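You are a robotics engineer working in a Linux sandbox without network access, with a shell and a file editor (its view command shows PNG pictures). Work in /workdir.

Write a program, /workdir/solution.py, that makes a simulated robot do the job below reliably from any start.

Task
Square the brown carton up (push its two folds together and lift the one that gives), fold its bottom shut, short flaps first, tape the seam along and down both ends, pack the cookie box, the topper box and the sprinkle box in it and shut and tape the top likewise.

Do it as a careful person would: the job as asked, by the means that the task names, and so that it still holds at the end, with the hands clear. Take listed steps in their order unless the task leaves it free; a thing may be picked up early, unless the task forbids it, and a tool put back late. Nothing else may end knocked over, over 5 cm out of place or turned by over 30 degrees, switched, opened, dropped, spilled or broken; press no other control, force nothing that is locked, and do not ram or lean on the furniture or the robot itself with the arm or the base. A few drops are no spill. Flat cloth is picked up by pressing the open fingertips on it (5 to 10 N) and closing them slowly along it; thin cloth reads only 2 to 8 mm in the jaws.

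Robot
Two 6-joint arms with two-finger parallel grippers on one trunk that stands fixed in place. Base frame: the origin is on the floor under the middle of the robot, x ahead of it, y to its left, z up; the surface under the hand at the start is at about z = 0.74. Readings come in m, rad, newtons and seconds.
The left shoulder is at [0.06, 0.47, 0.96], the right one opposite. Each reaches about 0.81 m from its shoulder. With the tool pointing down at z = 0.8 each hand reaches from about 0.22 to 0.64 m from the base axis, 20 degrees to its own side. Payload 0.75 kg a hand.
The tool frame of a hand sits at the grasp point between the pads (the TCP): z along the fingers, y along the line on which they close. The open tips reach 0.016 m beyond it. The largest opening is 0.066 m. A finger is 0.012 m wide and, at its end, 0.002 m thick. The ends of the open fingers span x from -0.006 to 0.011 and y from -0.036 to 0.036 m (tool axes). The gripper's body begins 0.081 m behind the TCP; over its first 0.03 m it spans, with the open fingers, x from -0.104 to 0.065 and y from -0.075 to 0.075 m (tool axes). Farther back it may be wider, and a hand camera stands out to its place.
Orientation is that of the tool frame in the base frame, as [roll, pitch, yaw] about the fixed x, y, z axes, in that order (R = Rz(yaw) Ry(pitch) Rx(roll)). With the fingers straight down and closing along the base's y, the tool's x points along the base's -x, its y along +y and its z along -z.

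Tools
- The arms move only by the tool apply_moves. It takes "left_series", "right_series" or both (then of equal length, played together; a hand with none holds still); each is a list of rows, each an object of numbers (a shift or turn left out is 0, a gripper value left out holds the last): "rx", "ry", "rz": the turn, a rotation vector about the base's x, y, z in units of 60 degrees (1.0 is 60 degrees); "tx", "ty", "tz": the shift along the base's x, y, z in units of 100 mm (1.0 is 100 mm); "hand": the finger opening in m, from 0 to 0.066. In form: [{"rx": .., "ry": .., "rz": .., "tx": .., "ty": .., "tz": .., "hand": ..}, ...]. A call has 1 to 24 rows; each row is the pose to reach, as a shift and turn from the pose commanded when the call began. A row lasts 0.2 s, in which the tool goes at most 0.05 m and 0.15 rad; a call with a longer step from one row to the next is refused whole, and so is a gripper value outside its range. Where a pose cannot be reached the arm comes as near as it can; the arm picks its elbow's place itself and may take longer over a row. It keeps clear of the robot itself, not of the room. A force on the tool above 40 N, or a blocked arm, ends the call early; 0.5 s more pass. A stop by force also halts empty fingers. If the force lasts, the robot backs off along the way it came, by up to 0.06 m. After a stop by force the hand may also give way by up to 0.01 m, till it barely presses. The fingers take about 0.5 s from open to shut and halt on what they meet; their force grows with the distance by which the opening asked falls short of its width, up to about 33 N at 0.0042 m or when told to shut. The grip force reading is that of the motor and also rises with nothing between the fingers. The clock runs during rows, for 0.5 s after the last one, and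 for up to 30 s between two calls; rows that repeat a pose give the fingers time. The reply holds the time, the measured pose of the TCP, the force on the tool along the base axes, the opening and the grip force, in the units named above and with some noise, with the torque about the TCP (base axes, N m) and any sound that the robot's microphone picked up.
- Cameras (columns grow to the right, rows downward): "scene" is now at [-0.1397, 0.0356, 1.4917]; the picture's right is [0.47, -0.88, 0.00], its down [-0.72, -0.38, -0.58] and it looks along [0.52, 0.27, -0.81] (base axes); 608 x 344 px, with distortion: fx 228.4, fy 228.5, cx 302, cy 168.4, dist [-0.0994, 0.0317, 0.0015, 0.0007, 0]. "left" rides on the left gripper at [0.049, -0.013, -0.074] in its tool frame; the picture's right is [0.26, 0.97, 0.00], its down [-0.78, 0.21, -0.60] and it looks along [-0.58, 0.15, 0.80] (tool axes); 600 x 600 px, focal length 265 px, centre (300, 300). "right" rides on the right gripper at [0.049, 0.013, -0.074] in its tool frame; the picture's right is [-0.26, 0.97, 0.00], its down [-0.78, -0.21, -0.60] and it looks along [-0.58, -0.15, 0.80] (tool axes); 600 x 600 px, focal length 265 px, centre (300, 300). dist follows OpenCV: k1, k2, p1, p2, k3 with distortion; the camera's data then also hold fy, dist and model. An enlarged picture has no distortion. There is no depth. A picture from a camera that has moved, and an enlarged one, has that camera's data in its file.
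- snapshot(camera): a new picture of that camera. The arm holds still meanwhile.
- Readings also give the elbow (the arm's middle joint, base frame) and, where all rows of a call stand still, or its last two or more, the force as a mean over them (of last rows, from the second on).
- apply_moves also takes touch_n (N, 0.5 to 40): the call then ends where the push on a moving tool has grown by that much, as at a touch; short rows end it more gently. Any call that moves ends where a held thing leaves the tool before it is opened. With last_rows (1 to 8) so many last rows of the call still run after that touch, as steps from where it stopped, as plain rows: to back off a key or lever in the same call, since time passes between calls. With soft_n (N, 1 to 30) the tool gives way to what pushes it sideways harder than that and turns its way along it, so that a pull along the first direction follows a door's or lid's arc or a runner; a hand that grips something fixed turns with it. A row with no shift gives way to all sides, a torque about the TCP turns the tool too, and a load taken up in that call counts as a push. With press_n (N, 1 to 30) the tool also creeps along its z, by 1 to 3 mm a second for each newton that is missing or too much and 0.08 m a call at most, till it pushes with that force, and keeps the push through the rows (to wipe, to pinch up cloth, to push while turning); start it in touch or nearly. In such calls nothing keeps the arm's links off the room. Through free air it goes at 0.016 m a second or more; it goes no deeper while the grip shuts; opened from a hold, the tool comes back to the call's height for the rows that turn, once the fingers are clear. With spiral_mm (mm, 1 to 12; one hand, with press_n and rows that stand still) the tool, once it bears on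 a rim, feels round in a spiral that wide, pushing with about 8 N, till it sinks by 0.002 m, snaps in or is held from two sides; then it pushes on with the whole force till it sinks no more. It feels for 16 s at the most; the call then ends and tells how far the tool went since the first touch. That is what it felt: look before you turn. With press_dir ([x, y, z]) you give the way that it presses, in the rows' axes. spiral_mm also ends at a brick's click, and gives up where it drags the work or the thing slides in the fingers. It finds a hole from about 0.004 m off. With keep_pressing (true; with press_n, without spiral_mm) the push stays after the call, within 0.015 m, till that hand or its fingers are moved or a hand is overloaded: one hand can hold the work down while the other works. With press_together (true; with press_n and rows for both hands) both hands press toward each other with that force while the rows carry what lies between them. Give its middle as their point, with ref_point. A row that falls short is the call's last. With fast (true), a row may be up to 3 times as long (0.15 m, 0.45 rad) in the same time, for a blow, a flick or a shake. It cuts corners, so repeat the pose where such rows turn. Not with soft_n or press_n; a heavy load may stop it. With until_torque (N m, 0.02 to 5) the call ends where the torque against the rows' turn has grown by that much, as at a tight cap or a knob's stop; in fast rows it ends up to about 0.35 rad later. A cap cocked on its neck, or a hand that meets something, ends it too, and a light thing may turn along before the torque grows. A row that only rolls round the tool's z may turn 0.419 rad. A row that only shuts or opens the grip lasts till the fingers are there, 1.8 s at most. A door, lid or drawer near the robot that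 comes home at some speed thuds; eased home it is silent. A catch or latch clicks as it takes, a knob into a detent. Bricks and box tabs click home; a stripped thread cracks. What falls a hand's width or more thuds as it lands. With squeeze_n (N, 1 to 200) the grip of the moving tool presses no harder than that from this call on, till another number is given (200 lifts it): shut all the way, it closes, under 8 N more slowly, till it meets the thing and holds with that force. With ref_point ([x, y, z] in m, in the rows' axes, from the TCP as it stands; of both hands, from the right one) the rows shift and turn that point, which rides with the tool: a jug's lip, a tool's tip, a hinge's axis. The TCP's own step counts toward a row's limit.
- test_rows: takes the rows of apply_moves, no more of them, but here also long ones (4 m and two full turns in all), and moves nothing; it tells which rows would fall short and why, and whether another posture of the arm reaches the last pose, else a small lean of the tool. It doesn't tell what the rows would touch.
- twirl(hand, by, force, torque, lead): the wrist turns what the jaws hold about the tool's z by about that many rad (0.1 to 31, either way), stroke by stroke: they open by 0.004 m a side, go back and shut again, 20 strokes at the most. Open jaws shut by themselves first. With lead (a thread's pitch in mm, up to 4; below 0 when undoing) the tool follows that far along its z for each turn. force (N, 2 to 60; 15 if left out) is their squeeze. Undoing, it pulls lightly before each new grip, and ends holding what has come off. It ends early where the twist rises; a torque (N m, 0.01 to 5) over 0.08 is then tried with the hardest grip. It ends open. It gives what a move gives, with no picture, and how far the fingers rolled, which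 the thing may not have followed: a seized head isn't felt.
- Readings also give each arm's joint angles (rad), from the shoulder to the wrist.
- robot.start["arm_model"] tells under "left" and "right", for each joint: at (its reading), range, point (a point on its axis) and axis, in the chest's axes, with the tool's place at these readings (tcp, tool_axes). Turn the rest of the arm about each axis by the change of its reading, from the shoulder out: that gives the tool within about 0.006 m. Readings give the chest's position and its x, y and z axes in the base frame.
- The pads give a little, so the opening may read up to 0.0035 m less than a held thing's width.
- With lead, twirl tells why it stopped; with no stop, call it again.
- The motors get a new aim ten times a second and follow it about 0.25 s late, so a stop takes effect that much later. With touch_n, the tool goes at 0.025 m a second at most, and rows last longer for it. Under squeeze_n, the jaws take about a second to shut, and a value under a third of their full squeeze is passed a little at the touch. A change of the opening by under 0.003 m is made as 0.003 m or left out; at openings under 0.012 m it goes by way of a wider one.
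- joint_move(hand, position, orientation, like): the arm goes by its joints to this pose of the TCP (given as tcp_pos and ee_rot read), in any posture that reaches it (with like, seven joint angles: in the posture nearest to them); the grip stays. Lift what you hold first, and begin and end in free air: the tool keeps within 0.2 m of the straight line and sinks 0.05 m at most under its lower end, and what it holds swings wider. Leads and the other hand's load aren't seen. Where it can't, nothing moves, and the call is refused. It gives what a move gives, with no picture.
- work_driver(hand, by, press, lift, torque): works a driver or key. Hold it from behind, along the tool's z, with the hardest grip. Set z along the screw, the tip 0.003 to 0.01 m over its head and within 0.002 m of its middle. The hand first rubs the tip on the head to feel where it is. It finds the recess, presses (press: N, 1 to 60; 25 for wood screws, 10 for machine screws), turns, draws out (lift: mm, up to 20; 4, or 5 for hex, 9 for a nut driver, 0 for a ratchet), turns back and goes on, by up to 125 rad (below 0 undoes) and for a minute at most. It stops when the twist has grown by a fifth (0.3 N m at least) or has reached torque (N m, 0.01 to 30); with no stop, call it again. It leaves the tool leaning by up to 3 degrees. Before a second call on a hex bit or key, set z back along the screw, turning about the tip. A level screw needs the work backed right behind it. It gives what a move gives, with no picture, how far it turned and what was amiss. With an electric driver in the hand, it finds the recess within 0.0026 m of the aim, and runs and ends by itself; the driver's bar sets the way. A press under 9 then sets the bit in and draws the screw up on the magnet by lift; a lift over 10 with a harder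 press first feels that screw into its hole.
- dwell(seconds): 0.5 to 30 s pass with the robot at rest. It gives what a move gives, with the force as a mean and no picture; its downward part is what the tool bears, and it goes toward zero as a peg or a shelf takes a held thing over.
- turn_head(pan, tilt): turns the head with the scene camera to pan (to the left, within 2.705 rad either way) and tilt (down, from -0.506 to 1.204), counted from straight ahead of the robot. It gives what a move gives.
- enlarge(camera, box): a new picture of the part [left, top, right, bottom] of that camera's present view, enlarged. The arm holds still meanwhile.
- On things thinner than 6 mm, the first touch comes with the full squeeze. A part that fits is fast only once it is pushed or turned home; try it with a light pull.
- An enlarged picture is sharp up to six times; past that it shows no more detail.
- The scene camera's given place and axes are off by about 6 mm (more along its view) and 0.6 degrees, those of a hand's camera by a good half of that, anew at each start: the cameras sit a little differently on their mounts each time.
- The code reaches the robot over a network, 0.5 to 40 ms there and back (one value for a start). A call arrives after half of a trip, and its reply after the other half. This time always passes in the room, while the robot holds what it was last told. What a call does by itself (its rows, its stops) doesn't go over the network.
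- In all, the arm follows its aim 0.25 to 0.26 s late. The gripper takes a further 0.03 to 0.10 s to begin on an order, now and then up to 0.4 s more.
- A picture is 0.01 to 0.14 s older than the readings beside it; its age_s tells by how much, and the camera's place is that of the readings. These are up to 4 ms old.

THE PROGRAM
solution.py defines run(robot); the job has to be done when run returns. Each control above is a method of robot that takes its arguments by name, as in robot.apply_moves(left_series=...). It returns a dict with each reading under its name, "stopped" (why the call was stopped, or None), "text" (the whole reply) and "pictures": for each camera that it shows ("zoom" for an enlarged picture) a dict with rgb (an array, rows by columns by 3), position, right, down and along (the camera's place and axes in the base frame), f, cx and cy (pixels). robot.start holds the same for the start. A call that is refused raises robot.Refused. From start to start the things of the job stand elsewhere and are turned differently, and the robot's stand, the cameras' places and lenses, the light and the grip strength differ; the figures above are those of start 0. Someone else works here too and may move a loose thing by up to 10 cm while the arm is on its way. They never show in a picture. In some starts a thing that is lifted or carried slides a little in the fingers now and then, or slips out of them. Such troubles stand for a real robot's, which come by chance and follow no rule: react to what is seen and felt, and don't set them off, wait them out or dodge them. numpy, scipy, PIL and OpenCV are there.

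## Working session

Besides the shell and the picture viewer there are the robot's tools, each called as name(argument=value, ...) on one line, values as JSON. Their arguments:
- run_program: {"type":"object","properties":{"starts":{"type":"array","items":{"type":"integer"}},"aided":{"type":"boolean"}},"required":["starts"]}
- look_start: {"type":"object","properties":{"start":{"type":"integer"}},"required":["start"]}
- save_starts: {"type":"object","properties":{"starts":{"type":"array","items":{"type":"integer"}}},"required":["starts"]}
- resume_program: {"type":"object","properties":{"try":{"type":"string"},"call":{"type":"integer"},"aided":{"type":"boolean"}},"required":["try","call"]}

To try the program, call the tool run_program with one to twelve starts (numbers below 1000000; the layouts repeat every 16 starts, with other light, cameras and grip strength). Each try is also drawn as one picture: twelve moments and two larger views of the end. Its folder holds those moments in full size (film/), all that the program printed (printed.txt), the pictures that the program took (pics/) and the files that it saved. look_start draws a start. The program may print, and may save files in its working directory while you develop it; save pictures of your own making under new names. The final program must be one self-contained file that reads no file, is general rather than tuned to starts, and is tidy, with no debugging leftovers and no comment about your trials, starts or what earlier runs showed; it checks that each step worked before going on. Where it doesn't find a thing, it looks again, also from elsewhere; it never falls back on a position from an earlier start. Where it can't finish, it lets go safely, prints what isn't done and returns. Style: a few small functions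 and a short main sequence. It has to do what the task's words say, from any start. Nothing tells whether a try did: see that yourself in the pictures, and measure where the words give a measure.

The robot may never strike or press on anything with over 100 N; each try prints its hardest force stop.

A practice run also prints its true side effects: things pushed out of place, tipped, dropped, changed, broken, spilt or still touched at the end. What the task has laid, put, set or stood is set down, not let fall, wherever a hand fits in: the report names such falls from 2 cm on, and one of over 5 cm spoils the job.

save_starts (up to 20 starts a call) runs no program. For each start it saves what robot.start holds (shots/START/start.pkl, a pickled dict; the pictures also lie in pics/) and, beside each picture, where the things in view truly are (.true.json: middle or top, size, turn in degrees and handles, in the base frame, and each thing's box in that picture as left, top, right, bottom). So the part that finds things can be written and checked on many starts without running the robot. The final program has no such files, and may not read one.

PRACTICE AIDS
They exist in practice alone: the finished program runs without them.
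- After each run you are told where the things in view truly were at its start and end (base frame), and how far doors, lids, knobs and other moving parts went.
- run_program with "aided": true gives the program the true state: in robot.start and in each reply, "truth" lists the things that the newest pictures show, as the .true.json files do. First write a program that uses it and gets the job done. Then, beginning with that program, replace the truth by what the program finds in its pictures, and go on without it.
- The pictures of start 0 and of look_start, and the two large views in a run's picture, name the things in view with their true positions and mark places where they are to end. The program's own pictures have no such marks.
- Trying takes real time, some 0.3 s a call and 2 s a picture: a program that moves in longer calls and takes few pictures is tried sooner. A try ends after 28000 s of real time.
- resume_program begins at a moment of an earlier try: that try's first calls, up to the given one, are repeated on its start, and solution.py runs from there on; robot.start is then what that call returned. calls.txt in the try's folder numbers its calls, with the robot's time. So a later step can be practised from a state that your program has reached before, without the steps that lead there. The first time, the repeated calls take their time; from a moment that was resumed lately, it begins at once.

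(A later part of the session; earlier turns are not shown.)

```bash
cd /workdir; cat src/c_see.py
```

```text
# ---------------------------------------------------------------- pictures

# Tints as the logarithms of red and of blue over green, against the white of the table.
WHITE, CARD, TAPE, RED, BLUE, GREEN, DARK = range(7)
TINTS = np.array([(0, 0), (0.2, -0.3), (0.42, -0.75), (0.85, -0.1), (-0.3, 0.45), (-0.42, -0.55)], np.float32)
BOX_COLOURS = dict(zip(BOXES, (RED, BLUE, GREEN)))
BROWN = (CARD, TAPE)


class Camera:
    """The camera of a picture, whose mount is off by a turn and a shift."""

    def __init__(self, picture, mount):
        axes = np.array([picture[key] for key in ('right', 'down', 'along')])
        self.axes, self.position = turn(mount[:3]) @ axes, picture['position'] + mount[3:] @ axes
        self.focus, self.middle = vec(picture['f'], picture.get('fy', picture['f'])), vec(picture['cx'], picture['cy']) - 0.5
        self.picture, self.size = picture, vec(*picture['rgb'].shape[1::-1])

    def pixels(self, points):
        local = (np.reshape(points, (-1, 3)) - self.position) @ self.axes.T
        flat = local[:, :2] / np.maximum(local[:, 2:], 0.01)
        if 'dist' in self.picture:
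            flat = cv2.projectPoints(np.insert(flat, 2, 1, 1), 0 * Z, 0 * Z, np.eye(3), vec(*self.picture['dist']))[0][:, 0]
        return flat * self.focus + self.middle

    def per_metre(self, point):
        return self.focus[0] / ((point - self.position) @ self.axes[2])


class View(Camera):
    """A picture with its pixels sorted by colour."""

    def __init__(self, picture, mount):
        super().__init__(picture, mount)
        rgb = cv2.GaussianBlur(picture['rgb'].astype(np.float32), (0, 0), 0.6)
        logs, unclipped = np.log(rgb + 3), rgb.max(-1) < 250
        logs -= np.median(logs[unclipped & (rgb[..., 2] >= np.percentile(rgb[unclipped, 2], 85))], 0)
        self.light, self.tint = logs[..., 1], logs[..., ::2] - logs[..., 1:2]
        self.colour = np.argmin(np.square(self.tint[:, :, None] - TINTS).sum(-1), -1)
        self.colour[(self.colour == WHITE) & (self.light < -0.85)] = DARK
        self.colour[rgb[..., 1] > 240] = WHITE
        slope = np.linalg.norm(np.gradient(cv2.GaussianBlur(np.log(rgb + 15), (0, 0), 0.8), axis=(0, 1)), axis=(0, 3))
        self.edges = (np.tanh(slope / 0.08) - 0.3) * (cv2.erode(np.uint8(self.colour == DARK), np.ones((3, 3))) == 0)

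    def sample(self, image, points):
        """The image's values at a grid of points."""
        where = self.pixels(points).reshape(*points.shape[:2], 2).astype(np.float32)
        return cv2.remap(image.astype(np.float32), where, None, cv2.INTER_LINEAR)

    def paint(self, parts):
        """Draw convex parts (corners, colours) over one another, each with its number."""
        canvas = np.zeros(self.colour.shape, np.uint8)
        for number, (corners, _) in enumerate(parts, 1):
            hull = cv2.convexHull((np.clip(self.pixels(corners), -2000, 2000) * 16).round().astype(np.int32))
            cv2.fillConvexPoly(canvas, hull, number, shift=4)
        return canvas

    def fit(self, model, guesses, steps, hiding=(DARK,), edges=0, held_back=0):
        """The values for which the model's parts best cover their colours, and how well they do, from 0 to 1.

        `edges` weighs how well their outlines lie on edges, `held_back` how near the values stay to the first guess.
        """
        votes = np.array([np.select([np.isin(self.colour, colours), np.isin(self.colour, hiding)], [1, 0], -1) * bool(colours)
                          for _, colours in [(None, ()), *model(*guesses[0])]], np.int8)

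        def cover(canvas, window=np.s_[:, :]):
            return np.take_along_axis(votes[:, window[0], window[1]], canvas[window][None], 0)[0]

        def score(values):
            canvas = self.paint(model(*values))
            left, top, width, height = cv2.boundingRect(canvas)
            window = np.s_[max(0, top - 1):top + height + 1, max(0, left - 1):left + width + 1]
            total = cover(canvas, window).sum() - np.sum(np.square(np.subtract(values, guesses[0]) / steps) * held_back)
            if edges:
                total += edges * self.edges[window][cv2.morphologyEx(canvas[window], cv2.MORPH_GRADIENT, np.ones((3, 3))) > 0].sum()
            return total

        rough = max((climb(score, guess, steps, (2, 1, 0.5)) for guess in guesses), key=score)
        best = climb(score, rough, steps, (1, 0.5, 0.25, 0.12, 0.06))
        canvas = self.paint(model(*best))
        inside = cover(canvas)[votes.any((1, 2))[canvas]]
        rim = votes[1][(cv2.dilate(canvas, np.ones((11, 11))) > 0) & (cv2.dilate(canvas, np.ones((5, 5))) == 0)]
        return best, (inside > 0).sum() / max(1, (inside != 0).sum(), 0.4 * len(inside)) - (rim > 0).sum() / max(1, len(rim))


def climb(score, start, steps, scales):
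    """Pattern search along each value, and along mixtures of them."""
    values, top = np.array(start, float), score(start)
    mixtures = np.random.default_rng(0).normal(0, 0.7, (len(scales), 2 * len(steps), len(steps)))
    for scale, mixture in zip(scales, mixtures):
        for _ in range(12):
            before = top
            for move in np.vstack([np.eye(len(steps)), mixture]) * steps * scale:
                for other in (values + move, values - move):
                    if (value := score(other)) > top:
                        values, top = other, value
                        break
            if top == before:
                break
    return values


def grid(xs, ys, z):
    return np.stack(np.broadcast_arrays(xs[:, None], ys, z), -1)


def block(low, high):
    return np.array([(x, y, z) for x in (low[0], high[0]) for y in (low[1], high[1]) for z in (low[2], high[2])], float)


def drum(middle, size, low, high):
    return np.array([vec(*middle[:2], z) + size * vec(cos(a), sin(a), 0) for a in range(0, 360, 20) for z in (low, high)])


def placed(parts, centre, R):
    return [(centre + corners @ R.T, colours) for corners, colours in parts]


def standing(parts, height):
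    """The model of a thing that stands with its origin at a height, by x, y and its turn."""
    return lambda x, y, yaw: placed(parts, vec(x, y, height), rot(Z, yaw))


# ---------------------------------------------------------------- what the things look like

def box_parts(name):
    half = BOXES[name] / 2
    label = half * (0.88, 0.82, 1)
    return [(block(-half, half), (BOX_COLOURS[name],)), (block(label * (-1, -1, 1), label), ())]


FLAT_PARTS = [(block((*-FLAT_HALF, 0), (*FLAT_HALF, FLAT_TOP - 0.002)), BROWN)]
HANDLE_PART = block((-0.153, -0.028, -0.02), (-0.028, -0.006, 0.02)), (RED,)
GUN_PARTS = [(drum(ROLL, ROLL_RADIUS, -0.025, 0.025), ()), HANDLE_PART, (drum(ROLL, ROLL_RADIUS, 0.025, 0.025), (TAPE,)),
             (drum(ROLL, 0.038, 0.025, 0.025), (RED,))]
STRAND = np.array([(*end, z) for end in ((0.08, 0.035), (0.131, -0.0565)) for z in (-0.025, 0.025)])
HELD_GUN_PARTS = [HANDLE_PART, (STRAND, (TAPE,)), (drum(ROLLER, ROLLER_RADIUS, -0.025, 0.025), (TAPE,)),
                  (drum(ROLLER, ROLLER_RADIUS, 0.025, 0.025), (DARK, CARD)), (drum(ROLL, ROLL_RADIUS, -0.025, 0.025), (TAPE,)),
                  (drum(ROLL, ROLL_RADIUS, 0.025, 0.025), (CARD, WHITE)), (drum(ROLL, 0.038, 0.025, 0.025), (RED,))]


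def carton_parts(low, high, skew, flaps=()):
    """The walls from one height to another, out of square by an angle, and flaps (outward, angle) on them."""
    shear = np.array([[1, sin(skew), 0], [0, cos(skew), 0], [0, 0, 1]])
    parts = [block((-END, -HALF_WIDTH - 0.002, low), (END, HALF_WIDTH + 0.002, high))]
    for out, angle in flaps:
        half = HALF_WIDTH - 0.004 if out[0] else HALF_LENGTH - 0.002
        parts.append(np.array([on_flap(Spot(0 * Z, 0), out, angle, rho, off, along) for rho in (0, FLAP)
                               for off in (-0.002, 0.002) for along in (-half, half)]))
    return [(corners @ shear.T, BROWN) for corners in parts]


# For each thing: its parts, the height of its origin, the colours that give it away, its size, and what may hide it.
LOOKS = {'gun': (GUN_PARTS, TABLE + GUN_HEIGHT, (TAPE,), 0.1, (DARK, CARD)), 'flat': (FLAT_PARTS, TABLE, (CARD,), 0.17, (DARK,)),
         **{name: (box_parts(name), TABLE + size[2] / 2, (BOX_COLOURS[name],), 0.07, (DARK, *BROWN)) for name, size in BOXES.items()}}
TIPS = LONG_HINGE + FLAP
# For each state: the height of the carton's middle, how it is tipped over, and its parts by skew and by flap angles.
SHAPES = {
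    'tube': (None, rot(X, 90), lambda skew, *_: carton_parts(-TIPS, TIPS, skew)),
    'open': (ON_FLAPS, np.eye(3), lambda skew, *_: carton_parts(-TIPS, TIPS, skew)),
    'tucked': (ON_FLAPS, np.eye(3), lambda skew, a, b: carton_parts(-TIPS, LONG_HINGE, skew, ((Y, a), (-Y, b)))),
    'bottom shut': (ON_FLAPS, np.eye(3), lambda skew, *_: carton_parts(-TIPS, LID, skew)),
    'on end': (ON_END, rot(Y, -90), lambda *_: carton_parts(-LID, TIPS, 0)),
    'upright': (ON_BOTTOM, np.eye(3), lambda _, a, b: carton_parts(-LID, LONG_HINGE, 0, ((Y, a), (-Y, b), (X, 0), (-X, 0)))),
    'top shut': (ON_BOTTOM, np.eye(3), lambda *_: carton_parts(-LID, LID, 0)),
}


def carton_model(state):
    height, tipped, parts = SHAPES[state]

    def model(x, y, yaw, skew, a, b):
        z = height or TABLE + 0.002 + HALF_WIDTH * cos(skew)
        return placed(parts(skew, a, b), vec(x, y, z), rot(Z, yaw) @ tipped)

    return model


# ---------------------------------------------------------------- looking

TABLE_MIDDLE, HEAD = vec(0.46, 0.06, TABLE), dict(pan=0.1, tilt=0.95)


def turn_head(b, **aim):
    b.call('turn_head', **aim)
    b.scene = b.call('snapshot', camera='scene')['pictures']['scene']


def scene_view(b, centre, half):
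    """An enlarged picture round a point, which shows `half` above and below it."""
    camera = Camera(b.scene, b.mount['scene'])
    middle, reach = camera.pixels(centre)[0], half * camera.per_metre(centre) * camera.size / camera.size[1]
    box = [*np.maximum(0, middle - reach), *np.minimum(camera.size, middle + reach)]
    return View(b.call('enlarge', camera='scene', box=list(map(int, box)))['pictures']['zoom'], b.mount['scene'])


def hand_view(b, hand):
    picture, read, true = b.call('snapshot', camera=hand)['pictures'][hand], b.arm[hand].as_read(), b.arm[hand].pose()
    R = true.R @ read.R.T
    return View({**picture, 'position': true.p + R @ (picture['position'] - read.p),
                 **{key: R @ picture[key] for key in ('right', 'down', 'along')}}, b.mount[hand])


def views(b, centre, half):
    """One look after another: close round a point, at the whole table, from the hands, with the head turned."""
    yield scene_view(b, centre, half)
    yield scene_view(b, TABLE_MIDDLE, 0.33)
    for hand in sorted(SIDE, key=lambda hand: radius(hand, centre)):
        yield hand_view(b, hand)
    for pan in (0.6, -0.4):
        turn_head(b, **{**HEAD, 'pan': pan})
        view = scene_view(b, TABLE_MIDDLE, 0.4)
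        turn_head(b, **HEAD)
        yield view


def likely_places(b, view, colours, size, height):
    """The three places on the work table where the colours fill a square of this size best."""
    points = grid(np.arange(0.2, 0.78, 0.004), np.arange(b.right_end, 0.6, 0.004), height)
    share = cv2.GaussianBlur(view.sample(np.isin(view.colour, colours), points), (0, 0), size / 0.012)
    for _ in range(3):
        place = points.reshape(-1, 3)[np.argmax(share)]
        share[np.linalg.norm(points - place, axis=-1) < size] = 0
        yield place


def match(b, view, name):
    """Where a box, the gun or the flat carton is in this view, or None."""
    parts, height, colours, size, hiding = LOOKS[name]
    if name in BOXES and 'gun' in b.at:
        view.colour[view.paint(placed(GUN_PARTS, b.at['gun'].c, b.at['gun'].R)) > 0] = DARK
    nearby = [(*b.at[name].c[:2], b.at[name].yaw)] if name in b.at else []
    anywhere = ((*place[:2], yaw) for place in likely_places(b, view, colours, size, height)
                for yaw in range(0, 360 if name == 'gun' else 180, 30))
    for guesses, good in ((nearby, 0.75), (anywhere, 0.62)):
        if guesses := nearby[:guesses is anywhere] + list(guesses):
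            (x, y, yaw), quality = view.fit(standing(parts, height), guesses, (size / 10, size / 10, 7), hiding)
            seen(b, name, (x, y, yaw), quality)
            if quality > good:
                spot = Spot(vec(x, y, height), wrap(yaw))
                return bottom_first(view, spot) if name == 'flat' else spot


def bottom_first(view, flat):
    """Turn the flat carton's frame so that its short wall, which the slots between the flaps mark off, is on the left."""
    def darkness(y):
        along = np.concatenate([np.linspace(0.06, 0.115, 12) * side for side in (-1, 1)])
        return view.sample(view.light, flat.c + grid(along, y + np.linspace(-0.01, 0.01, 21), FLAT_TOP) @ flat.R.T).min(1).mean()

    return flat if darkness(0.035) < darkness(-0.035) else Spot(flat.c, wrap(flat.yaw + 180))


def find(b, name, first=None):
    """Look for a box, the gun or the flat carton till it is seen, and keep its place."""
    for view in chain([first] if first else [], views(b, b.at[name].c if name in b.at else TABLE_MIDDLE, LOOKS[name][3] + 0.06)):
        if spot := match(b, view, name):
            b.at[name] = spot
            return spot
    raise Trouble(f'the {name} is nowhere to be seen')


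def look_at_table(b, *names):
    view = scene_view(b, TABLE_MIDDLE, 0.3)
    for name in names:
        find(b, name, view)
    return view


def close_look(b, hand, name):
    """The place of a thing that a hand is about to take, if possible as its own camera sees it; None if it was moved."""
    known = b.at[name]
    for look in (lambda: hand_view(b, hand), lambda: scene_view(b, known.c, 0.16))[name == 'gun':]:
        spot = match(b, look(), name)
        if spot and spot.near(known, 0.018, 10):
            return spot


Sight = namedtuple('Sight', 'state spot skew flaps quality')


def fit_carton(b, view, state, places, turns):
    known = b.at['carton']
    guesses = [(*place[:2], known.yaw + yaw, 0, -b.splay, -b.splay) for place in places for yaw in turns]
    (x, y, yaw, skew, *flaps), quality = view.fit(carton_model(state), guesses, (0.01, 0.01, 4, 4, 8, 8),
                                                 (DARK, RED, BLUE, GREEN), held_back=(0, 0, 0, 5, 5, 5))
    return Sight(state, Spot(vec(x, y, SHAPES[state][0] or ON_SIDE), known.yaw + wrap(yaw - known.yaw, 180)), skew, flaps, quality)


def find_carton(b, *states):
    """Where the opened carton is, and in which of the states; its turn is taken to be near the one last known."""
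    known = b.at['carton'].c
    for view in views(b, known, 0.2):
        for places, turns in (([known], [0]), ([known, *likely_places(b, view, (CARD,), 0.15, known[2])][:3], (0, -45, 45, 90))):
            sight = max((fit_carton(b, view, state, places, turns) for state in states), key=lambda other: other.quality)
            if sight.quality > 0.93:
                break
        seen(b, 'carton', sight, sight.quality)
        if sight.quality > 0.75:
            b.at['carton'] = sight.spot
            return sight
    raise Trouble('the carton is not seen as it should be: ' + ' or '.join(states))


def seen_inside(b, hand, name):
    """Whether the camera of a hand over the open carton sees the box in it."""
    view, carton = hand_view(b, hand), b.at['carton']
    inside = carton.c + grid(np.linspace(-0.1, 0.1, 100), np.linspace(-0.07, 0.07, 70), 0) @ carton.R.T
    share = view.sample(view.colour == BOX_COLOURS[name], inside).mean()
    seen(b, 'inside', share, 0)
    return share > 0.015


def find_roller(b, point, G):
    """The true place and turn of the held gun's roller, which is at the height of the point and near it, turned about as G.

    The carton's place is brought up to date from the same picture.
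    """
    def turned(lean, twist):
        return G @ rot(Z, lean) @ rot(Y, twist)

    def model(x, y, *angles):
        return placed(HELD_GUN_PARTS, vec(x, y, point[2]) - turned(*angles) @ ROLLER, turned(*angles))

    carton, guesses = b.at['carton'], [(*point[:2] + shift, 0, 0) for shift in product((0, -0.015, 0.015), repeat=2)]
    view = scene_view(b, point + G @ (ROLL - ROLLER) * 0.8, 0.16)
    gun, quality = view.fit(model, guesses, (0.005, 0.005, 2, 3), edges=3, held_back=(0, 0, 60, 8))
    seen(b, 'roller', gun, quality)
    if quality < 0.45 or abs(gun[3]) > 25:
        raise Trouble('the gun does not sit in the hand as it should')
    view.colour[cv2.dilate(view.paint(model(*gun)), np.ones((9, 9))) > 0] = DARK
    (x, y, yaw), _ = view.fit(standing(carton_parts(TABLE - carton.c[2], LID, 0), carton.c[2]), [(*carton.c[:2], carton.yaw)],
                              (0.01, 0.01, 3), held_back=(100, 100, 300))
    b.at['carton'] = Spot(vec(x, y, carton.c[2]), yaw)
    return vec(*gun[:2], point[2]), turned(*gun[2:])


def shows_tape(view, carton, lane):
    """Whether at all these points of the seam or a wall the middle is redder and glossier than the card on either side."""
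    def shade(*bands):
        ys = np.concatenate([np.linspace(*band, 8) for band in bands])
        points = carton.c + (lane[:, None] + ys[:, None] * Y) @ carton.R.T
        return np.median(view.sample(view.tint[..., 0] + 0.3 * view.light, points), 1)

    seen(0, 'tape', shade((-0.016, 0.016)) - shade((-0.06, -0.038), (0.038, 0.06)), 0)
    return np.min(shade((-0.016, 0.016)) - shade((-0.06, -0.038), (0.038, 0.06))) > 0.04


# ---------------------------------------------------------------- bringing the arms and the camera to agree

SIGHTINGS = ((0.3, 0.07, 1.04, 20, 90), (0.3, 0.07, 1.04, 70, 90), (0.46, 0.07, 0.88, 70, 90), (0.3, 0.07, 0.87, 25, 50),
             (0.46, 0.27, 0.87, 25, 50), (0.33, 0.24, 0.98, 65, 90))      # fingertip x, y, z; the hand's lean and its heading
SEEN_TIP, TIP_SHIFT = vec(0.006, 0, 0.013), vec(0, 0.0034)      # the tip in the tool's frame; as the hand's own camera sees it
ERROR_SIZES = np.concatenate([[0.007] * 3, [0.004, 0.004, 0.007], *[np.radians([0.7, 0.4, 0.4, 1.6, 1.5, 0.1])] * 2])


def tip_pixel(view, pose):
    """The dark pixel that lies farthest along the shut fingers, or None."""
    point = pose.p + pose.R @ SEEN_TIP
    (expected, behind), scale = view.pixels([point, point - 0.02 * pose.R[:, 2]]), view.per_metre(point)
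    dark = cv2.morphologyEx(np.uint8((view.light < -1) & (view.colour == DARK)), cv2.MORPH_OPEN, np.ones((3, 3)))
    _, patches, sizes, _ = cv2.connectedComponentsWithStats(dark)
    pixels = np.argwhere(dark & (sizes[patches, 4] > (0.025 * scale) ** 2))[:, ::-1]
    pixels, along = pixels[np.linalg.norm(pixels - expected, axis=1) < 0.045 * scale], unit(expected - behind)
    if len(pixels):
        return pixels[pixels @ along > (pixels @ along).max() - 0.002 * scale].mean(0) + 0.002 * scale * along


def calibrate(b):
    """Show the fingertips to the scene camera, and work out how its mount and the arms' joints are off."""
    sightings = []
    for x, y, z, lean, towards in SIGHTINGS:
        b.both(lambda hand: [tip(vec(x, SIDE[hand] * y, z), rot(Z, SIDE[hand] * (towards - 90)) @ rot(X, -SIDE[hand] * lean) @ DOWN, 0)],
               speed=0.24, hold=1)
        view = scene_view(b, vec(x, 0, z), max(0.13, 0.6 * y + 0.04))
        for k, arm in enumerate(b.arm.values()):
            if (pixel := tip_pixel(view, arm.pose())) is not None:
                sightings.append((k, Arm(arm.hand, arm.reading), view.picture, pixel))

    def misses(errors):
        for k, arm, picture, pixel in sightings:
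            arm.offset, camera = errors[6 + 6 * k:12 + 6 * k], Camera(picture, errors[:6])
            pose = arm.pose()
            yield (camera.pixels(pose.p + pose.R @ SEEN_TIP)[0] - pixel) / camera.per_metre(pose.p)

    errors = ERROR_SIZES * least_squares(lambda u: np.concatenate([0.5 * u, *[miss / 0.002 for miss in misses(u * ERROR_SIZES)]]),
                                         0 * ERROR_SIZES, loss='soft_l1', diff_step=None).x
    seen(b, 'calibration', errors, list(misses(errors)))
    if sum(np.linalg.norm(miss) < 0.004 for miss in misses(errors)) < 9:
        raise Trouble('the fingertips are not seen where the arms are')
    b.mount['scene'], b.arm['left'].offset, b.arm['right'].offset = errors.reshape(3, 6)


def calibrate_hands(b):
    """Each hand's camera is off by as much as it sees its fingertips shifted, each wrist as it sees the flat carton turned."""
    flat = b.at['flat']
    b.both(lambda hand: [Way(vec(0.31, 0.02 + 0.12 * SIDE[hand], 1.0), DOWN, 0)], hold=1)
    for hand, arm in b.arm.items():
        view, pose = hand_view(b, hand), arm.pose()
        (_, _, yaw), quality = view.fit(standing(FLAT_PARTS, TABLE), [(*flat.c[:2], flat.yaw)], (0.01, 0.01, 3))
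        seen(b, 'roll', yaw - flat.yaw, quality)
        if (pixel := tip_pixel(view, pose)) is not None:
            shift = (view.pixels(pose.p + pose.R @ SEEN_TIP)[0] - pixel) / view.per_metre(pose.p)
            seen(b, 'tip', shift, 0)
            b.mount[hand][3:5] = (shift - TIP_SHIFT) * (np.linalg.norm(shift - TIP_SHIFT) < 0.012)
        if quality > 0.7 and abs(yaw - flat.yaw) < 10:
            arm.offset[5] -= SIDE[hand] * np.radians(yaw - flat.yaw)


def survey(b):
    """Get the arms and the cameras to agree, and find the things and the table's near edge."""
    turn_head(b, **HEAD)
    b.park()
    calibrate(b)
    b.park()
    b.right_end = -0.5
    view = look_at_table(b, 'gun')
    b.gun_home, b.gun_out, b.right_end = b.at['gun'], False, b.at['gun'].c[1] - 0.11
    for name in ('flat', *BOXES):
        find(b, name, view)
    xs = np.arange(0.34, 0.15, -0.004)
    dark = view.sample(view.colour == DARK, grid(xs, np.arange(-0.25, 0.4, 0.005), TABLE)).mean(1)
    b.edge = xs[np.argmax(np.append(dark[:-1] > 0.35, True))]
    calibrate_hands(b)
    b.park()
```

```bash
cd /workdir; cat src/d_steps.py
```

```text
# ---------------------------------------------------------------- making room

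PACKING_ROOM, PICKING_REACH = vec(0.175, 0.19), 0.57      # kept free round the carton; from a shoulder to a box


def clearance(points, zones):
    """Least distance of table points from the rectangles (spot, half sizes); below 0 inside one."""
    return np.min([(np.abs((points - spot.c[:2]) @ spot.R[:2, :2]) - half).max(-1) for spot, half in zones], 0)


def obstacles(b, but):
    """Rectangles for what stands on the table and for what lies beyond its free part."""
    halves = {'flat': FLAT_HALF, 'carton': vec(END, HALF_WIDTH), **{name: size[:2] / 2 + 0.008 for name, size in BOXES.items()}}
    zones = [(b.at[name], half) for name, half in halves.items() if name in b.at and name != but]
    zones += [(Spot(b.at['gun'].at(*middle), b.at['gun'].yaw), vec(*half)) for middle, half in GUN_OUTLINE]
    return zones + [(Spot(vec(b.edge - 0.99, 0, 0), 0), 1), (Spot(vec(0, 1.58, 0), 0), 1),
                    (Spot(vec(1.64, 0.115, 0), 0), vec(1, 0.23))]


def nearer_hand(point):
    return min(SIDE, key=lambda hand: radius(hand, point))


def free_place(b, name, keep_out, reach):
    """The nearest place for a box that is out of the zones and within reach, by a clear straight way."""
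    box, solid = b.at[name], obstacles(b, name)
    outline = np.array([box.at(x, y)[:2] - box.c[:2] for x in np.linspace(-0.5, 0.5, 5) * BOXES[name][0]
                        for y in vec(-0.5, 0.5) * BOXES[name][1]])
    if clearance(box.c[:2] + outline, keep_out).min() > 0 and radius(nearer_hand(box.c), box.c) < reach + 0.01:
        return box
    shifts = np.mgrid[-24:25, -24:25].reshape(2, -1).T * 0.01
    goals, ways = box.c[:2] + shifts, box.c[:2] + shifts * np.linspace(0.1, 1, 8)[:, None, None]
    squeeze = np.maximum(0, 0.012 - clearance(goals[:, None] + outline, keep_out + solid).min(-1))
    bump = np.maximum(0, -clearance(ways[:, :, None] + outline, solid).min((0, 2)))
    stretch = np.maximum(0, np.linalg.norm(goals - SHOULDER[nearer_hand(box.c)][:2], axis=1) - reach)
    cost = np.linalg.norm(shifts, axis=1) + 12 * (squeeze + bump + stretch)
    return Spot(vec(*goals[np.argmin(cost)], box.c[2]), box.yaw)


def reaching(hand, point, least=0):
    """Tool axes that lean towards the shoulder as far as it takes to reach the point."""
    lean = np.degrees(np.arcsin(np.clip((radius(hand, point) - 0.545) / 0.216, sin(least), sin(48))))
    return outward(hand, point) @ rot(Y, -lean)


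def drag(b, tracks, press):
    """Press a fingertip of each hand named on the first point of its track and draw it through the others."""
    def finger(hand, point, up, push):
        R = reaching(hand, point, 20 * (len(tracks) - 1))
        return tip(point + (up + 0.009 * np.hypot(*R[:2, 2])) * Z, R, 0, push)

    def ways(part, up=0.0, force=0.0):
        return {hand: [finger(hand, point, up, force * (0.4 * unit(track[-1] - track[0]) * (len(track[part]) > 1) - Z))
                       for point in track[part]] for hand, track in tracks.items()}

    first, last = slice(0, 1), slice(-1, None)
    b.move({hand: ways(first, 0.1)[hand] + ways(first, 0.02)[hand] for hand in tracks})
    b.move(ways(first, 0, press), speed=0.06, touching=True)
    note(b, 'pressed')
    b.move(ways(slice(None), 0, press), speed=0.08, touching=True)
    note(b, 'drawn')
    b.move({hand: ways(last)[hand] + ways(last, 0.1)[hand] for hand in tracks})
    b.park(*tracks)


def make_room(b, names, keep_out, reach):
    """Slide boxes out of the zones, and to within reach. The finger goes deeper on one that did not follow it."""
    depth = dict.fromkeys(names, 0.001)
    for _ in range(8):
        goals = {name: free_place(b, name, keep_out, reach) for name in names}
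        names_left = [name for name in names if not goals[name].near(b.at[name], 0.015, 360)]
        if not names_left:
            return
        name = names_left[0]
        start, way = b.at[name], goals[name].c - b.at[name].c
        top = start.c + Z * (BOXES[name][2] / 2 - depth[name]) - 0.003 * unit(way)
        drag(b, {nearer_hand(top): np.linspace(top, top + way, 4)}, 5)
        b.at[name] = goals[name]
        look_at_table(b, *names)
        if b.at[name].near(start, np.linalg.norm(way) / 2, 360):
            depth[name] = min(0.009, depth[name] + 0.004)


def work_place(b):
    """Where the bottom is taped: both hands reach it there, and it is clear of the gun."""
    return Spot(vec(max(0.37, b.edge + 0.095), max(0.01, b.gun_home.c[1] + 0.235), ON_FLAPS), -27)


def packing_place(b):
    return Spot(vec(max(0.355, b.edge + 0.085), max(0.02, b.gun_home.c[1] + 0.235), ON_BOTTOM), -18)


def squaring_place(b):
    """Where the flat carton is opened: its folds face the hands, with room for the right one beside the gun."""
    return Spot(vec(0.41, max(-0.125, b.gun_home.c[1] + 0.125) + FLAT_HALF[1], TABLE), 0)


def flat_contacts(start, goal):
    """A point on the flat carton for each hand: well apart, and as near to the shoulders as can be."""
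    points = [(x, y, FLAT_TOP) for x in (-0.085, -0.025, 0.025, 0.085) for y in np.linspace(-0.14, 0.14, 7)]

    def cost(pair):
        ends = [[spot.at(*point) for point in pair] for spot in (start, goal)]
        crowding = sum(max(0, 0.17 - left[1] + right[1]) for left, right in ends)
        return 5 * crowding + sum(max(0.45, *[radius(hand, end[k]) for end in ends]) ** 4
                                  for k, hand in enumerate(SIDE)) - 0.1 * np.hypot(*np.subtract(*pair)[:2])

    return dict(zip(SIDE, min(((left, right) for left in points for right in points), key=cost)))


def lay_out(b):
    """Slide the flat carton to where it is opened, and the boxes out of its way."""
    goal = squaring_place(b)
    keep_out = [(b.at['flat'].toward(goal, share), FLAT_HALF - 0.01) for share in (0.25, 0.5, 0.75)]
    keep_out += [(goal, FLAT_HALF), (Spot(goal.at(-0.02, 0.04), 0), vec(0.055, 0.31)), (work_place(b), PACKING_ROOM),
                 (packing_place(b), PACKING_ROOM)]
    make_room(b, BOXES, keep_out, PICKING_REACH)
    for _ in range(9):
        flat = b.at['flat']
        if flat.near(goal, 0.014, 3.5):
            return
        stage = flat.toward(goal, min(1, 35 / (abs(wrap(goal.yaw - flat.yaw)) + 1e-6)))
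        drag(b, {hand: [flat.toward(stage, share).at(*point) for share in np.linspace(0, 1, 4)]
                 for hand, point in flat_contacts(flat, stage).items()}, 8)
        b.at['flat'] = stage
        look_at_table(b, 'flat', *BOXES)
    raise Trouble('the flat carton does not come to lie before the hands')


# ---------------------------------------------------------------- squaring the carton up

# The left and the right fingertip above the table as they push the folds; a carton that stays flat is met otherwise next time.
TIP_HEIGHTS = np.array([(2.1, 7.4), (1.3, 8.2), (2.9, 7.4), (1.0, 6.6), (2.1, 8.8)]) / 1000


def square_up(b):
    """Push the two folds together, lift the right one, and bend it on beyond square so that it stays."""
    flat, out, up = b.at['flat'], {hand: 0.02 for hand in SIDE}, {hand: 0.0 for hand in SIDE}

    def fold(hand, angle=0, inward=0.0, down=0.0, above=0.0):
        """The hand's way with the carton opened by an angle. From 65 degrees on the right one cups its corner."""
        if hand == 'left':
            lean, gap, shift = np.interp(angle, (35, 65), (45, 52)), 0, vec(0, 0, np.interp(angle, (35, 65), (0, 0.012)))
        else:
            lean, gap = np.interp(angle, (30, 65, 115, 135), (10, 45, 45, 52)), np.interp(angle, (65, 85), (0, 0.036))
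            shift = vec(0, 0.15 * (1 - cos(angle)), max(0, 0.15 * sin(angle) - 0.004))
            shift += gap * vec(0, sin(lean) * np.tan(np.radians(90.1 - angle)) + cos(lean) / 2, -sin(lean) / 2)
        point = vec(-0.02, SIDE[hand] * (FLAT_HALF[1] + out[hand]), up[hand] + above) + shift
        return tip(flat.at(*point), leaning(flat, SIDE[hand] * Y, lean), gap, flat.R @ vec(0, -SIDE[hand] * inward, -down))

    def settle(values, axis, share=1.0):
        for hand in SIDE:
            values[hand] -= share * b.arm[hand].lag() @ (flat.R @ axis(hand))

    def play(steps, speed):
        b.both(lambda hand: [fold(hand, *step) for step in steps], speed=speed, touching=True)

    b.both(lambda hand: [fold(hand, above=0.1), fold(hand, above=0.02)])
    play([(0, 0, 0, -0.007)], 0.06)
    b.both(lambda hand: [moved(b.arm[hand].want, -(b.arm[hand].lag()[2] + 0.001) * Z)], touching=True)
    for hand, height in zip(SIDE, TIP_HEIGHTS[b.tries % len(TIP_HEIGHTS)]):
        up[hand], out[hand] = b.arm[hand].fingertip()[2] - TABLE + height, 0.012
    play([(0, 0, 0, 0.003), (0,)], 0.06)
    settle(up, lambda hand: Z, -0.7)
    out.update(left=0.0, right=0.0)
    play([(0,), (0, 8), (0, 18)], 0.06)
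    settle(out, lambda hand: SIDE[hand] * Y)
    note(b, 'edge', 'up %.1f %.1f out %.1f %.1f' % (up['left'] * 1000, up['right'] * 1000, out['left'] * 1000, out['right'] * 1000))
    play([(0, 18), (7, 18), (14, 12), (25, 8), (35, 8)], 0.045)
    spread = (b.arm['right'].lag() - b.arm['left'].lag()) @ flat.R[:, 1]
    note(b, 'opened 35', 'spread %.1f' % (spread * 1000))
    if not -0.014 < spread < 0.013:
        play([(20, 10), (7, 10), (0, 6)] if spread > 0 else [], 0.06)
        b.both(lambda hand: [moved(b.arm[hand].want, vec(0, 0.02 * SIDE[hand], up)) for up in (0.005, 0.16)])
        raise Trouble('the carton did not open')
    play([(45, 5), (55, 4), (65, 4)], 0.07)
    note(b, 'opened 65')
    play([(72, 3), (79, 3), (86, 3, 2), (95, 3, 3)], 0.06)
    b.go('right', fold('right', 95, 2, 9), touching=True)
    note(b, 'opened 95')
    up['right'] -= b.arm['right'].lag()[2]
    b.go('left', moved(b.arm['left'].want, vec(0, 0.05, 0.02)), moved(b.arm['left'].want, vec(0, 0.11, 0.17)))
    note(b, 'alone')
    b.go('right', *[fold('right', angle, 1.5, down) for angle, down in ((95, 9), (105, 7), (115, 5), (125, 4), (135, 4))],
         speed=0.08, hold=20, touching=True)
    note(b, 'overbent')
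    b.go('right', *[fold('right', angle) for angle in range(125, 74, -10)], speed=0.1, touching=True)
    b.go('right', moved(b.arm['right'].want, vec(0, -0.06, 0.05)))
    b.park()


def open_carton(b):
    if 'flat' in b.at:
        look_at_table(b, 'flat', *BOXES)
        lay_out(b)
        square_up(b)
        flat = b.at.pop('flat')
        b.at['carton'] = Spot(flat.at(0, FLAT_HALF[1] - HALF_LENGTH, HALF_WIDTH), flat.yaw - 90)
    if abs(find_carton(b, 'tube').skew) > 15:
        raise Trouble('the carton does not stay square')


def tip_up(b, lying, pinches, swing, goal):
    """Pinch upright flaps of the carton, which lies with them towards the robot, and turn it till they point up.

    The swing's stops are (share of the way to the goal, height of the carton's middle, angle).
    """
    def holding(spot, pitch=0, gap=None):
        R = spot.R @ rot(Y, pitch)
        return {hand: Way(spot.c + R @ point, R @ rot(Y, -57) @ DOWN, gap) for hand, point in pinches.items()}

    def play(*stops, **how):
        b.move({hand: [stop[hand] for stop in stops] for hand in pinches}, **how)

    def swing_on():
        stops = [holding(Spot(vec(*lying.toward(goal, share).c[:2], up), lying.toward(goal, share).yaw), pitch)
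                 for share, up, pitch in swing]
        nearest = np.argmax([np.trace(stop['right'].R.T @ b.arm['right'].want.R) for stop in stops])
        play(*stops[nearest:], speed=0.15, touching=True)
        note(b, 'swung')
        b.put_down = None
        play(holding(goal, 90), speed=0.05, touching=True)
        play(holding(goal, 90, 0.04), hold=1, touching=True)
        b.move({hand: [within_reach(hand, Way(way.p + vec(-0.01, 0, 0.06), rot(Y, -20) @ way.R))]
                for hand, way in holding(goal, 90).items()})

    b.move({hand: [Way(way.p + vec(-0.03, 0, 0.15), rot(Y, 20) @ way.R, OPEN), moved(way, lying.R @ vec(-0.06, 0, 0.05)),
                   moved(way, lying.R @ vec(-0.045, 0, 0.02))] for hand, way in holding(lying, gap=OPEN).items()})
    play(holding(lying), speed=0.08)
    play(holding(lying, gap=0), hold=2, touching=True)
    note(b, 'pinched')
    if not all(0.001 < b.arm[hand].gap() < 0.008 for hand in pinches):
        raise Trouble('the flaps are not between the fingers')
    b.put_down = swing_on, *pinches
    swing_on()
    b.park(*pinches)


def tucking_place(b):
    return Spot(vec(max(0.34, b.edge + 0.07), 0, ON_FLAPS), -90)


def stand_on_flaps(b, carton):
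    """Take the lying carton by its short bottom flaps and stand it on its top flaps."""
    swing = ((0.15, ON_SIDE + 0.06, 8), (0.7, ON_FLAPS + 0.05, 45), (1, ON_FLAPS + 0.03, 80), (1, ON_FLAPS + 0.012, 90))
    tip_up(b, Spot(carton.c, carton.yaw + 90), {hand: vec(-0.105, side * HALF_LENGTH, 0.022) for hand, side in SIDE.items()},
           swing, Spot(tucking_place(b).c, 0))
    b.at['carton'] = tucking_place(b)


def turn_carton(b, step, before, after):
    """Bring the carton from one way of standing to another, unless it is seen to be there already."""
    sight = find_carton(b, before, after)
    if sight.state == before:
        step(b, sight.spot)
        if find_carton(b, before, after).state != after:
            raise Trouble('the carton did not turn over')


# ---------------------------------------------------------------- flaps

def on_flap(carton, out, angle, rho, off=0.004, along=0.0):
    """A point rho from the hinge of the upper flap on the wall that faces `out`, and `off` from its outer face.

    The flap's angle is 0 when it stands up and 90 when it is shut; `along` runs beside the hinge, as y for a
    short flap and as x for a long one.
    """
    short = abs(out[0]) > 0.5
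    hinge = out * HALF_LENGTH + SHORT_HINGE * Z + along * Y if short else out * HALF_WIDTH + LONG_HINGE * Z + along * X
    return carton.at(*hinge + rho * (cos(angle) * Z - sin(angle) * out) + off * (cos(angle) * out + sin(angle) * Z))


def leaning(carton, out, degrees):
    """Tool axes that close along the carton's y, with the wrist leaning towards `out`."""
    return carton.R @ rot(np.cross(Z, out), degrees) @ DOWN


def crease_push(carton, out, angle, rho, splayed=False):
    """The force that it takes to fold a flap on, in or out, at this angle; a fresh crease resists most at 25 degrees."""
    moment = np.sign(angle) * np.interp(abs(angle), (0, 10, 20, 35, 75), (0, 0.27, 0.43, 0.43, 0.28))
    if splayed:
        moment = np.interp(angle, (-40, 10), (0, 0.28))
    return carton.R @ (-cos(angle) * out - sin(angle) * Z) * moment / rho * (0.68 if abs(out[0]) > 0.5 else 1)


def tuck_bottom_flaps(b):
    """Bend both short flaps far into the carton, which stands crosswise, so that they spring back to level."""
    carton = bring(b, 'open', tucking_place(b), 0.03, 12).spot

    def finger(hand, angle, rho, lean, off=0.004, effort=0.0):
        out = -SIDE[hand] * X
        return tip(on_flap(carton, out, angle, rho, off), leaning(carton, out, lean) @ rot(Z, -90), 0,
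                   effort * crease_push(carton, out, angle, rho))

    b.both(lambda hand: [finger(hand, 0, 0.11, 22, 0.04), finger(hand, 0, 0.055, 22, 0.025)])
    bend = [(angle, 0.055, 22) for angle in (0, 10, 20, 35, 50, 70)] + [(90, 0.048, 15), (110, 0.042, 10), (135, 0.037, 5)]
    b.both(lambda hand: [finger(hand, *step, effort=1) for step in bend] + [finger(hand, 160, 0.034, 2, effort=1.6)],
           speed=0.07, touching=True)
    b.call('dwell', seconds=8)
    note(b, 'tucked')
    b.expect_near(0.02, 'a short flap does not go down')
    b.both(lambda hand: [finger(hand, 130, 0.035, 5), finger(hand, 90, 0.045, 10, 0.02), finger(hand, 90, 0.03, 15, 0.11)],
           touching=True)
    b.park()


def pinching(carton, hand, angle=0, along=0.0, push=0 * Z):
    """The way of a hand whose fingers lie on both faces of its long flap."""
    out = SIDE[hand] * Y
    return Way(on_flap(carton, out, angle, 0.058, 0, along), leaning(carton, out, -angle), None, wrench(push, 0 * Z))


def pinch(b, hand, way):
    b.go(hand, moved(way, 0.02 * Z - 0.05 * way.R[:, 2], 0.045), moved(way, -0.035 * way.R[:, 2]), way)
    b.grip(hand, 0)
    if not 0.001 < b.arm[hand].gap() < 0.008:
        raise Trouble('the long flap is not between the fingers')


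def unpinch(b, hand):
    b.grip(hand, 0.04)
    b.go(hand, moved(b.arm[hand].want, -0.055 * b.arm[hand].want.R[:, 2]))


def bring(b, state, goal, distance, degrees):
    """Draw the standing carton by its right long flap till it is near the goal, and tell how it stands."""
    for _ in range(4):
        sight = find_carton(b, state)
        if sight.spot.near(goal, distance, degrees):
            return sight
        angle = sight.flaps[1] if sight.flaps[1] < -12 and state == 'upright' else 0
        ways = [pinching(sight.spot.toward(goal, share), 'right', angle) for share in np.linspace(0, 1, 5)]
        pinch(b, 'right', ways[0])
        b.go('right', *[moved(way, 0.001 * Z) for way in ways[1:]], speed=0.12, touching=True)
        b.at['carton'] = goal
        unpinch(b, 'right')
        b.park('right')
    raise Trouble('the carton does not follow the hand')


HOLD_AT, LONG_RHO, HOLD_PUSH = -0.072, 0.048, 13      # the left hand on the long flaps: x, from the hinge, force


def on_long_flap(carton, hand, along, angle=90, rho=LONG_RHO, off=0.004, push=0 * Z):
    out = SIDE[hand] * Y
    return tip(on_flap(carton, out, angle, rho, off, along), leaning(carton, out, max(35, 35 - angle / 3)), 0, push)


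def fold_long_flap(b, carton, hand, along, start=0):
    """Fold the hand's long flap shut from the angle at which it stands; the other hand braces the carton."""
    def folding(angle):
        rho = np.interp(angle, (35, 80), (LONG_RHO if start else 0.061, LONG_RHO))
        effort = np.interp(angle, (35, 65), (1.2 + 0.25 * b.tries, 1))
        return on_long_flap(carton, hand, along, angle, rho, push=effort * crease_push(carton, SIDE[hand] * Y, angle, rho, start < 0))

    b.go(hand, *[on_long_flap(carton, hand, along, angle, 0.125, 0.03) for angle in (start / 2, start)],
         on_long_flap(carton, hand, along, start, LONG_RHO if start else 0.061, 0.025))
    b.braced(hand, *map(folding, (*range(start, 0, 15), 0, 10, 20, 35, 50, 65, 80)),
             on_long_flap(carton, hand, along, push=-11 * Z), speed=0.07)
    note(b, hand + ' shut')
    b.expect_near(0.018, 'a long flap does not go down', hand)


def hold_shut(b, carton):
    """The left hand presses both long flaps down, its fingers astride the seam."""
    pressing = tip(carton.at(HOLD_AT, 0, LID + 0.0015), carton.R @ rot(Y, -20) @ DOWN, 0.06, -HOLD_PUSH * Z)
    if not b.holding:
        b.go('left', moved(pressing, carton.R @ vec(0, 0.15, 0.1), OPEN), moved(pressing, 0.065 * Z, OPEN))
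    b.go('left', pressing, speed=0.06, touching=True)
    b.holding = True


def release(b, carton):
    if b.holding:
        b.holding = False
        b.go('left', moved(b.arm['left'].want, 0.02 * Z), moved(b.arm['left'].want, carton.R @ vec(-0.05, 0.17, 0.07), 0.04))


def take_over(b, carton):
    """The left hand spreads its fingers from its flap over both, which frees the right hand."""
    along = (b.arm['right'].want.p - carton.c) @ carton.R[:, 0]
    b.go('right', *[on_long_flap(carton, 'right', x, 84, push=-3 * Z) for x in (along, 0.03)],
         on_long_flap(carton, 'right', 0.03, push=-8 * Z), speed=0.08, touching=True)
    note(b, 'slid')
    point = on_flap(carton, Y, 90, LONG_RHO, 0.003, HOLD_AT)
    ways = []
    for share in (0.25, 0.5, 0.75, 1):
        R, gap = carton.R @ rot(Y, -20 * share) @ rot(X, -35 * (1 - share)) @ DOWN, 0.06 * share
        ways.append(tip(point - R[:, 1] * gap / 2, R, gap, -5 * Z))
    b.go('left', *ways, speed=0.05, touching=True)
    b.holding, b.rips, b.bare = True, 0, list(TAPING)
    hold_shut(b, carton)
    b.go('right', moved(b.arm['right'].want, carton.R @ vec(0, -0.04, 0.08)))
    b.park('right')
    note(b, 'held')


def shut_bottom(b):
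    """Fold both long flaps over the short ones and hold them down."""
    carton = bring(b, 'tucked', work_place(b), 0.018 + 0.015 * b.tries, 5 + 4 * b.tries).spot
    pinch(b, 'right', pinching(carton, 'right', 0, -0.04))
    fold_long_flap(b, carton, 'left', HOLD_AT)
    unpinch(b, 'right')
    fold_long_flap(b, carton, 'right', HOLD_AT + 0.02)
    take_over(b, carton)
```

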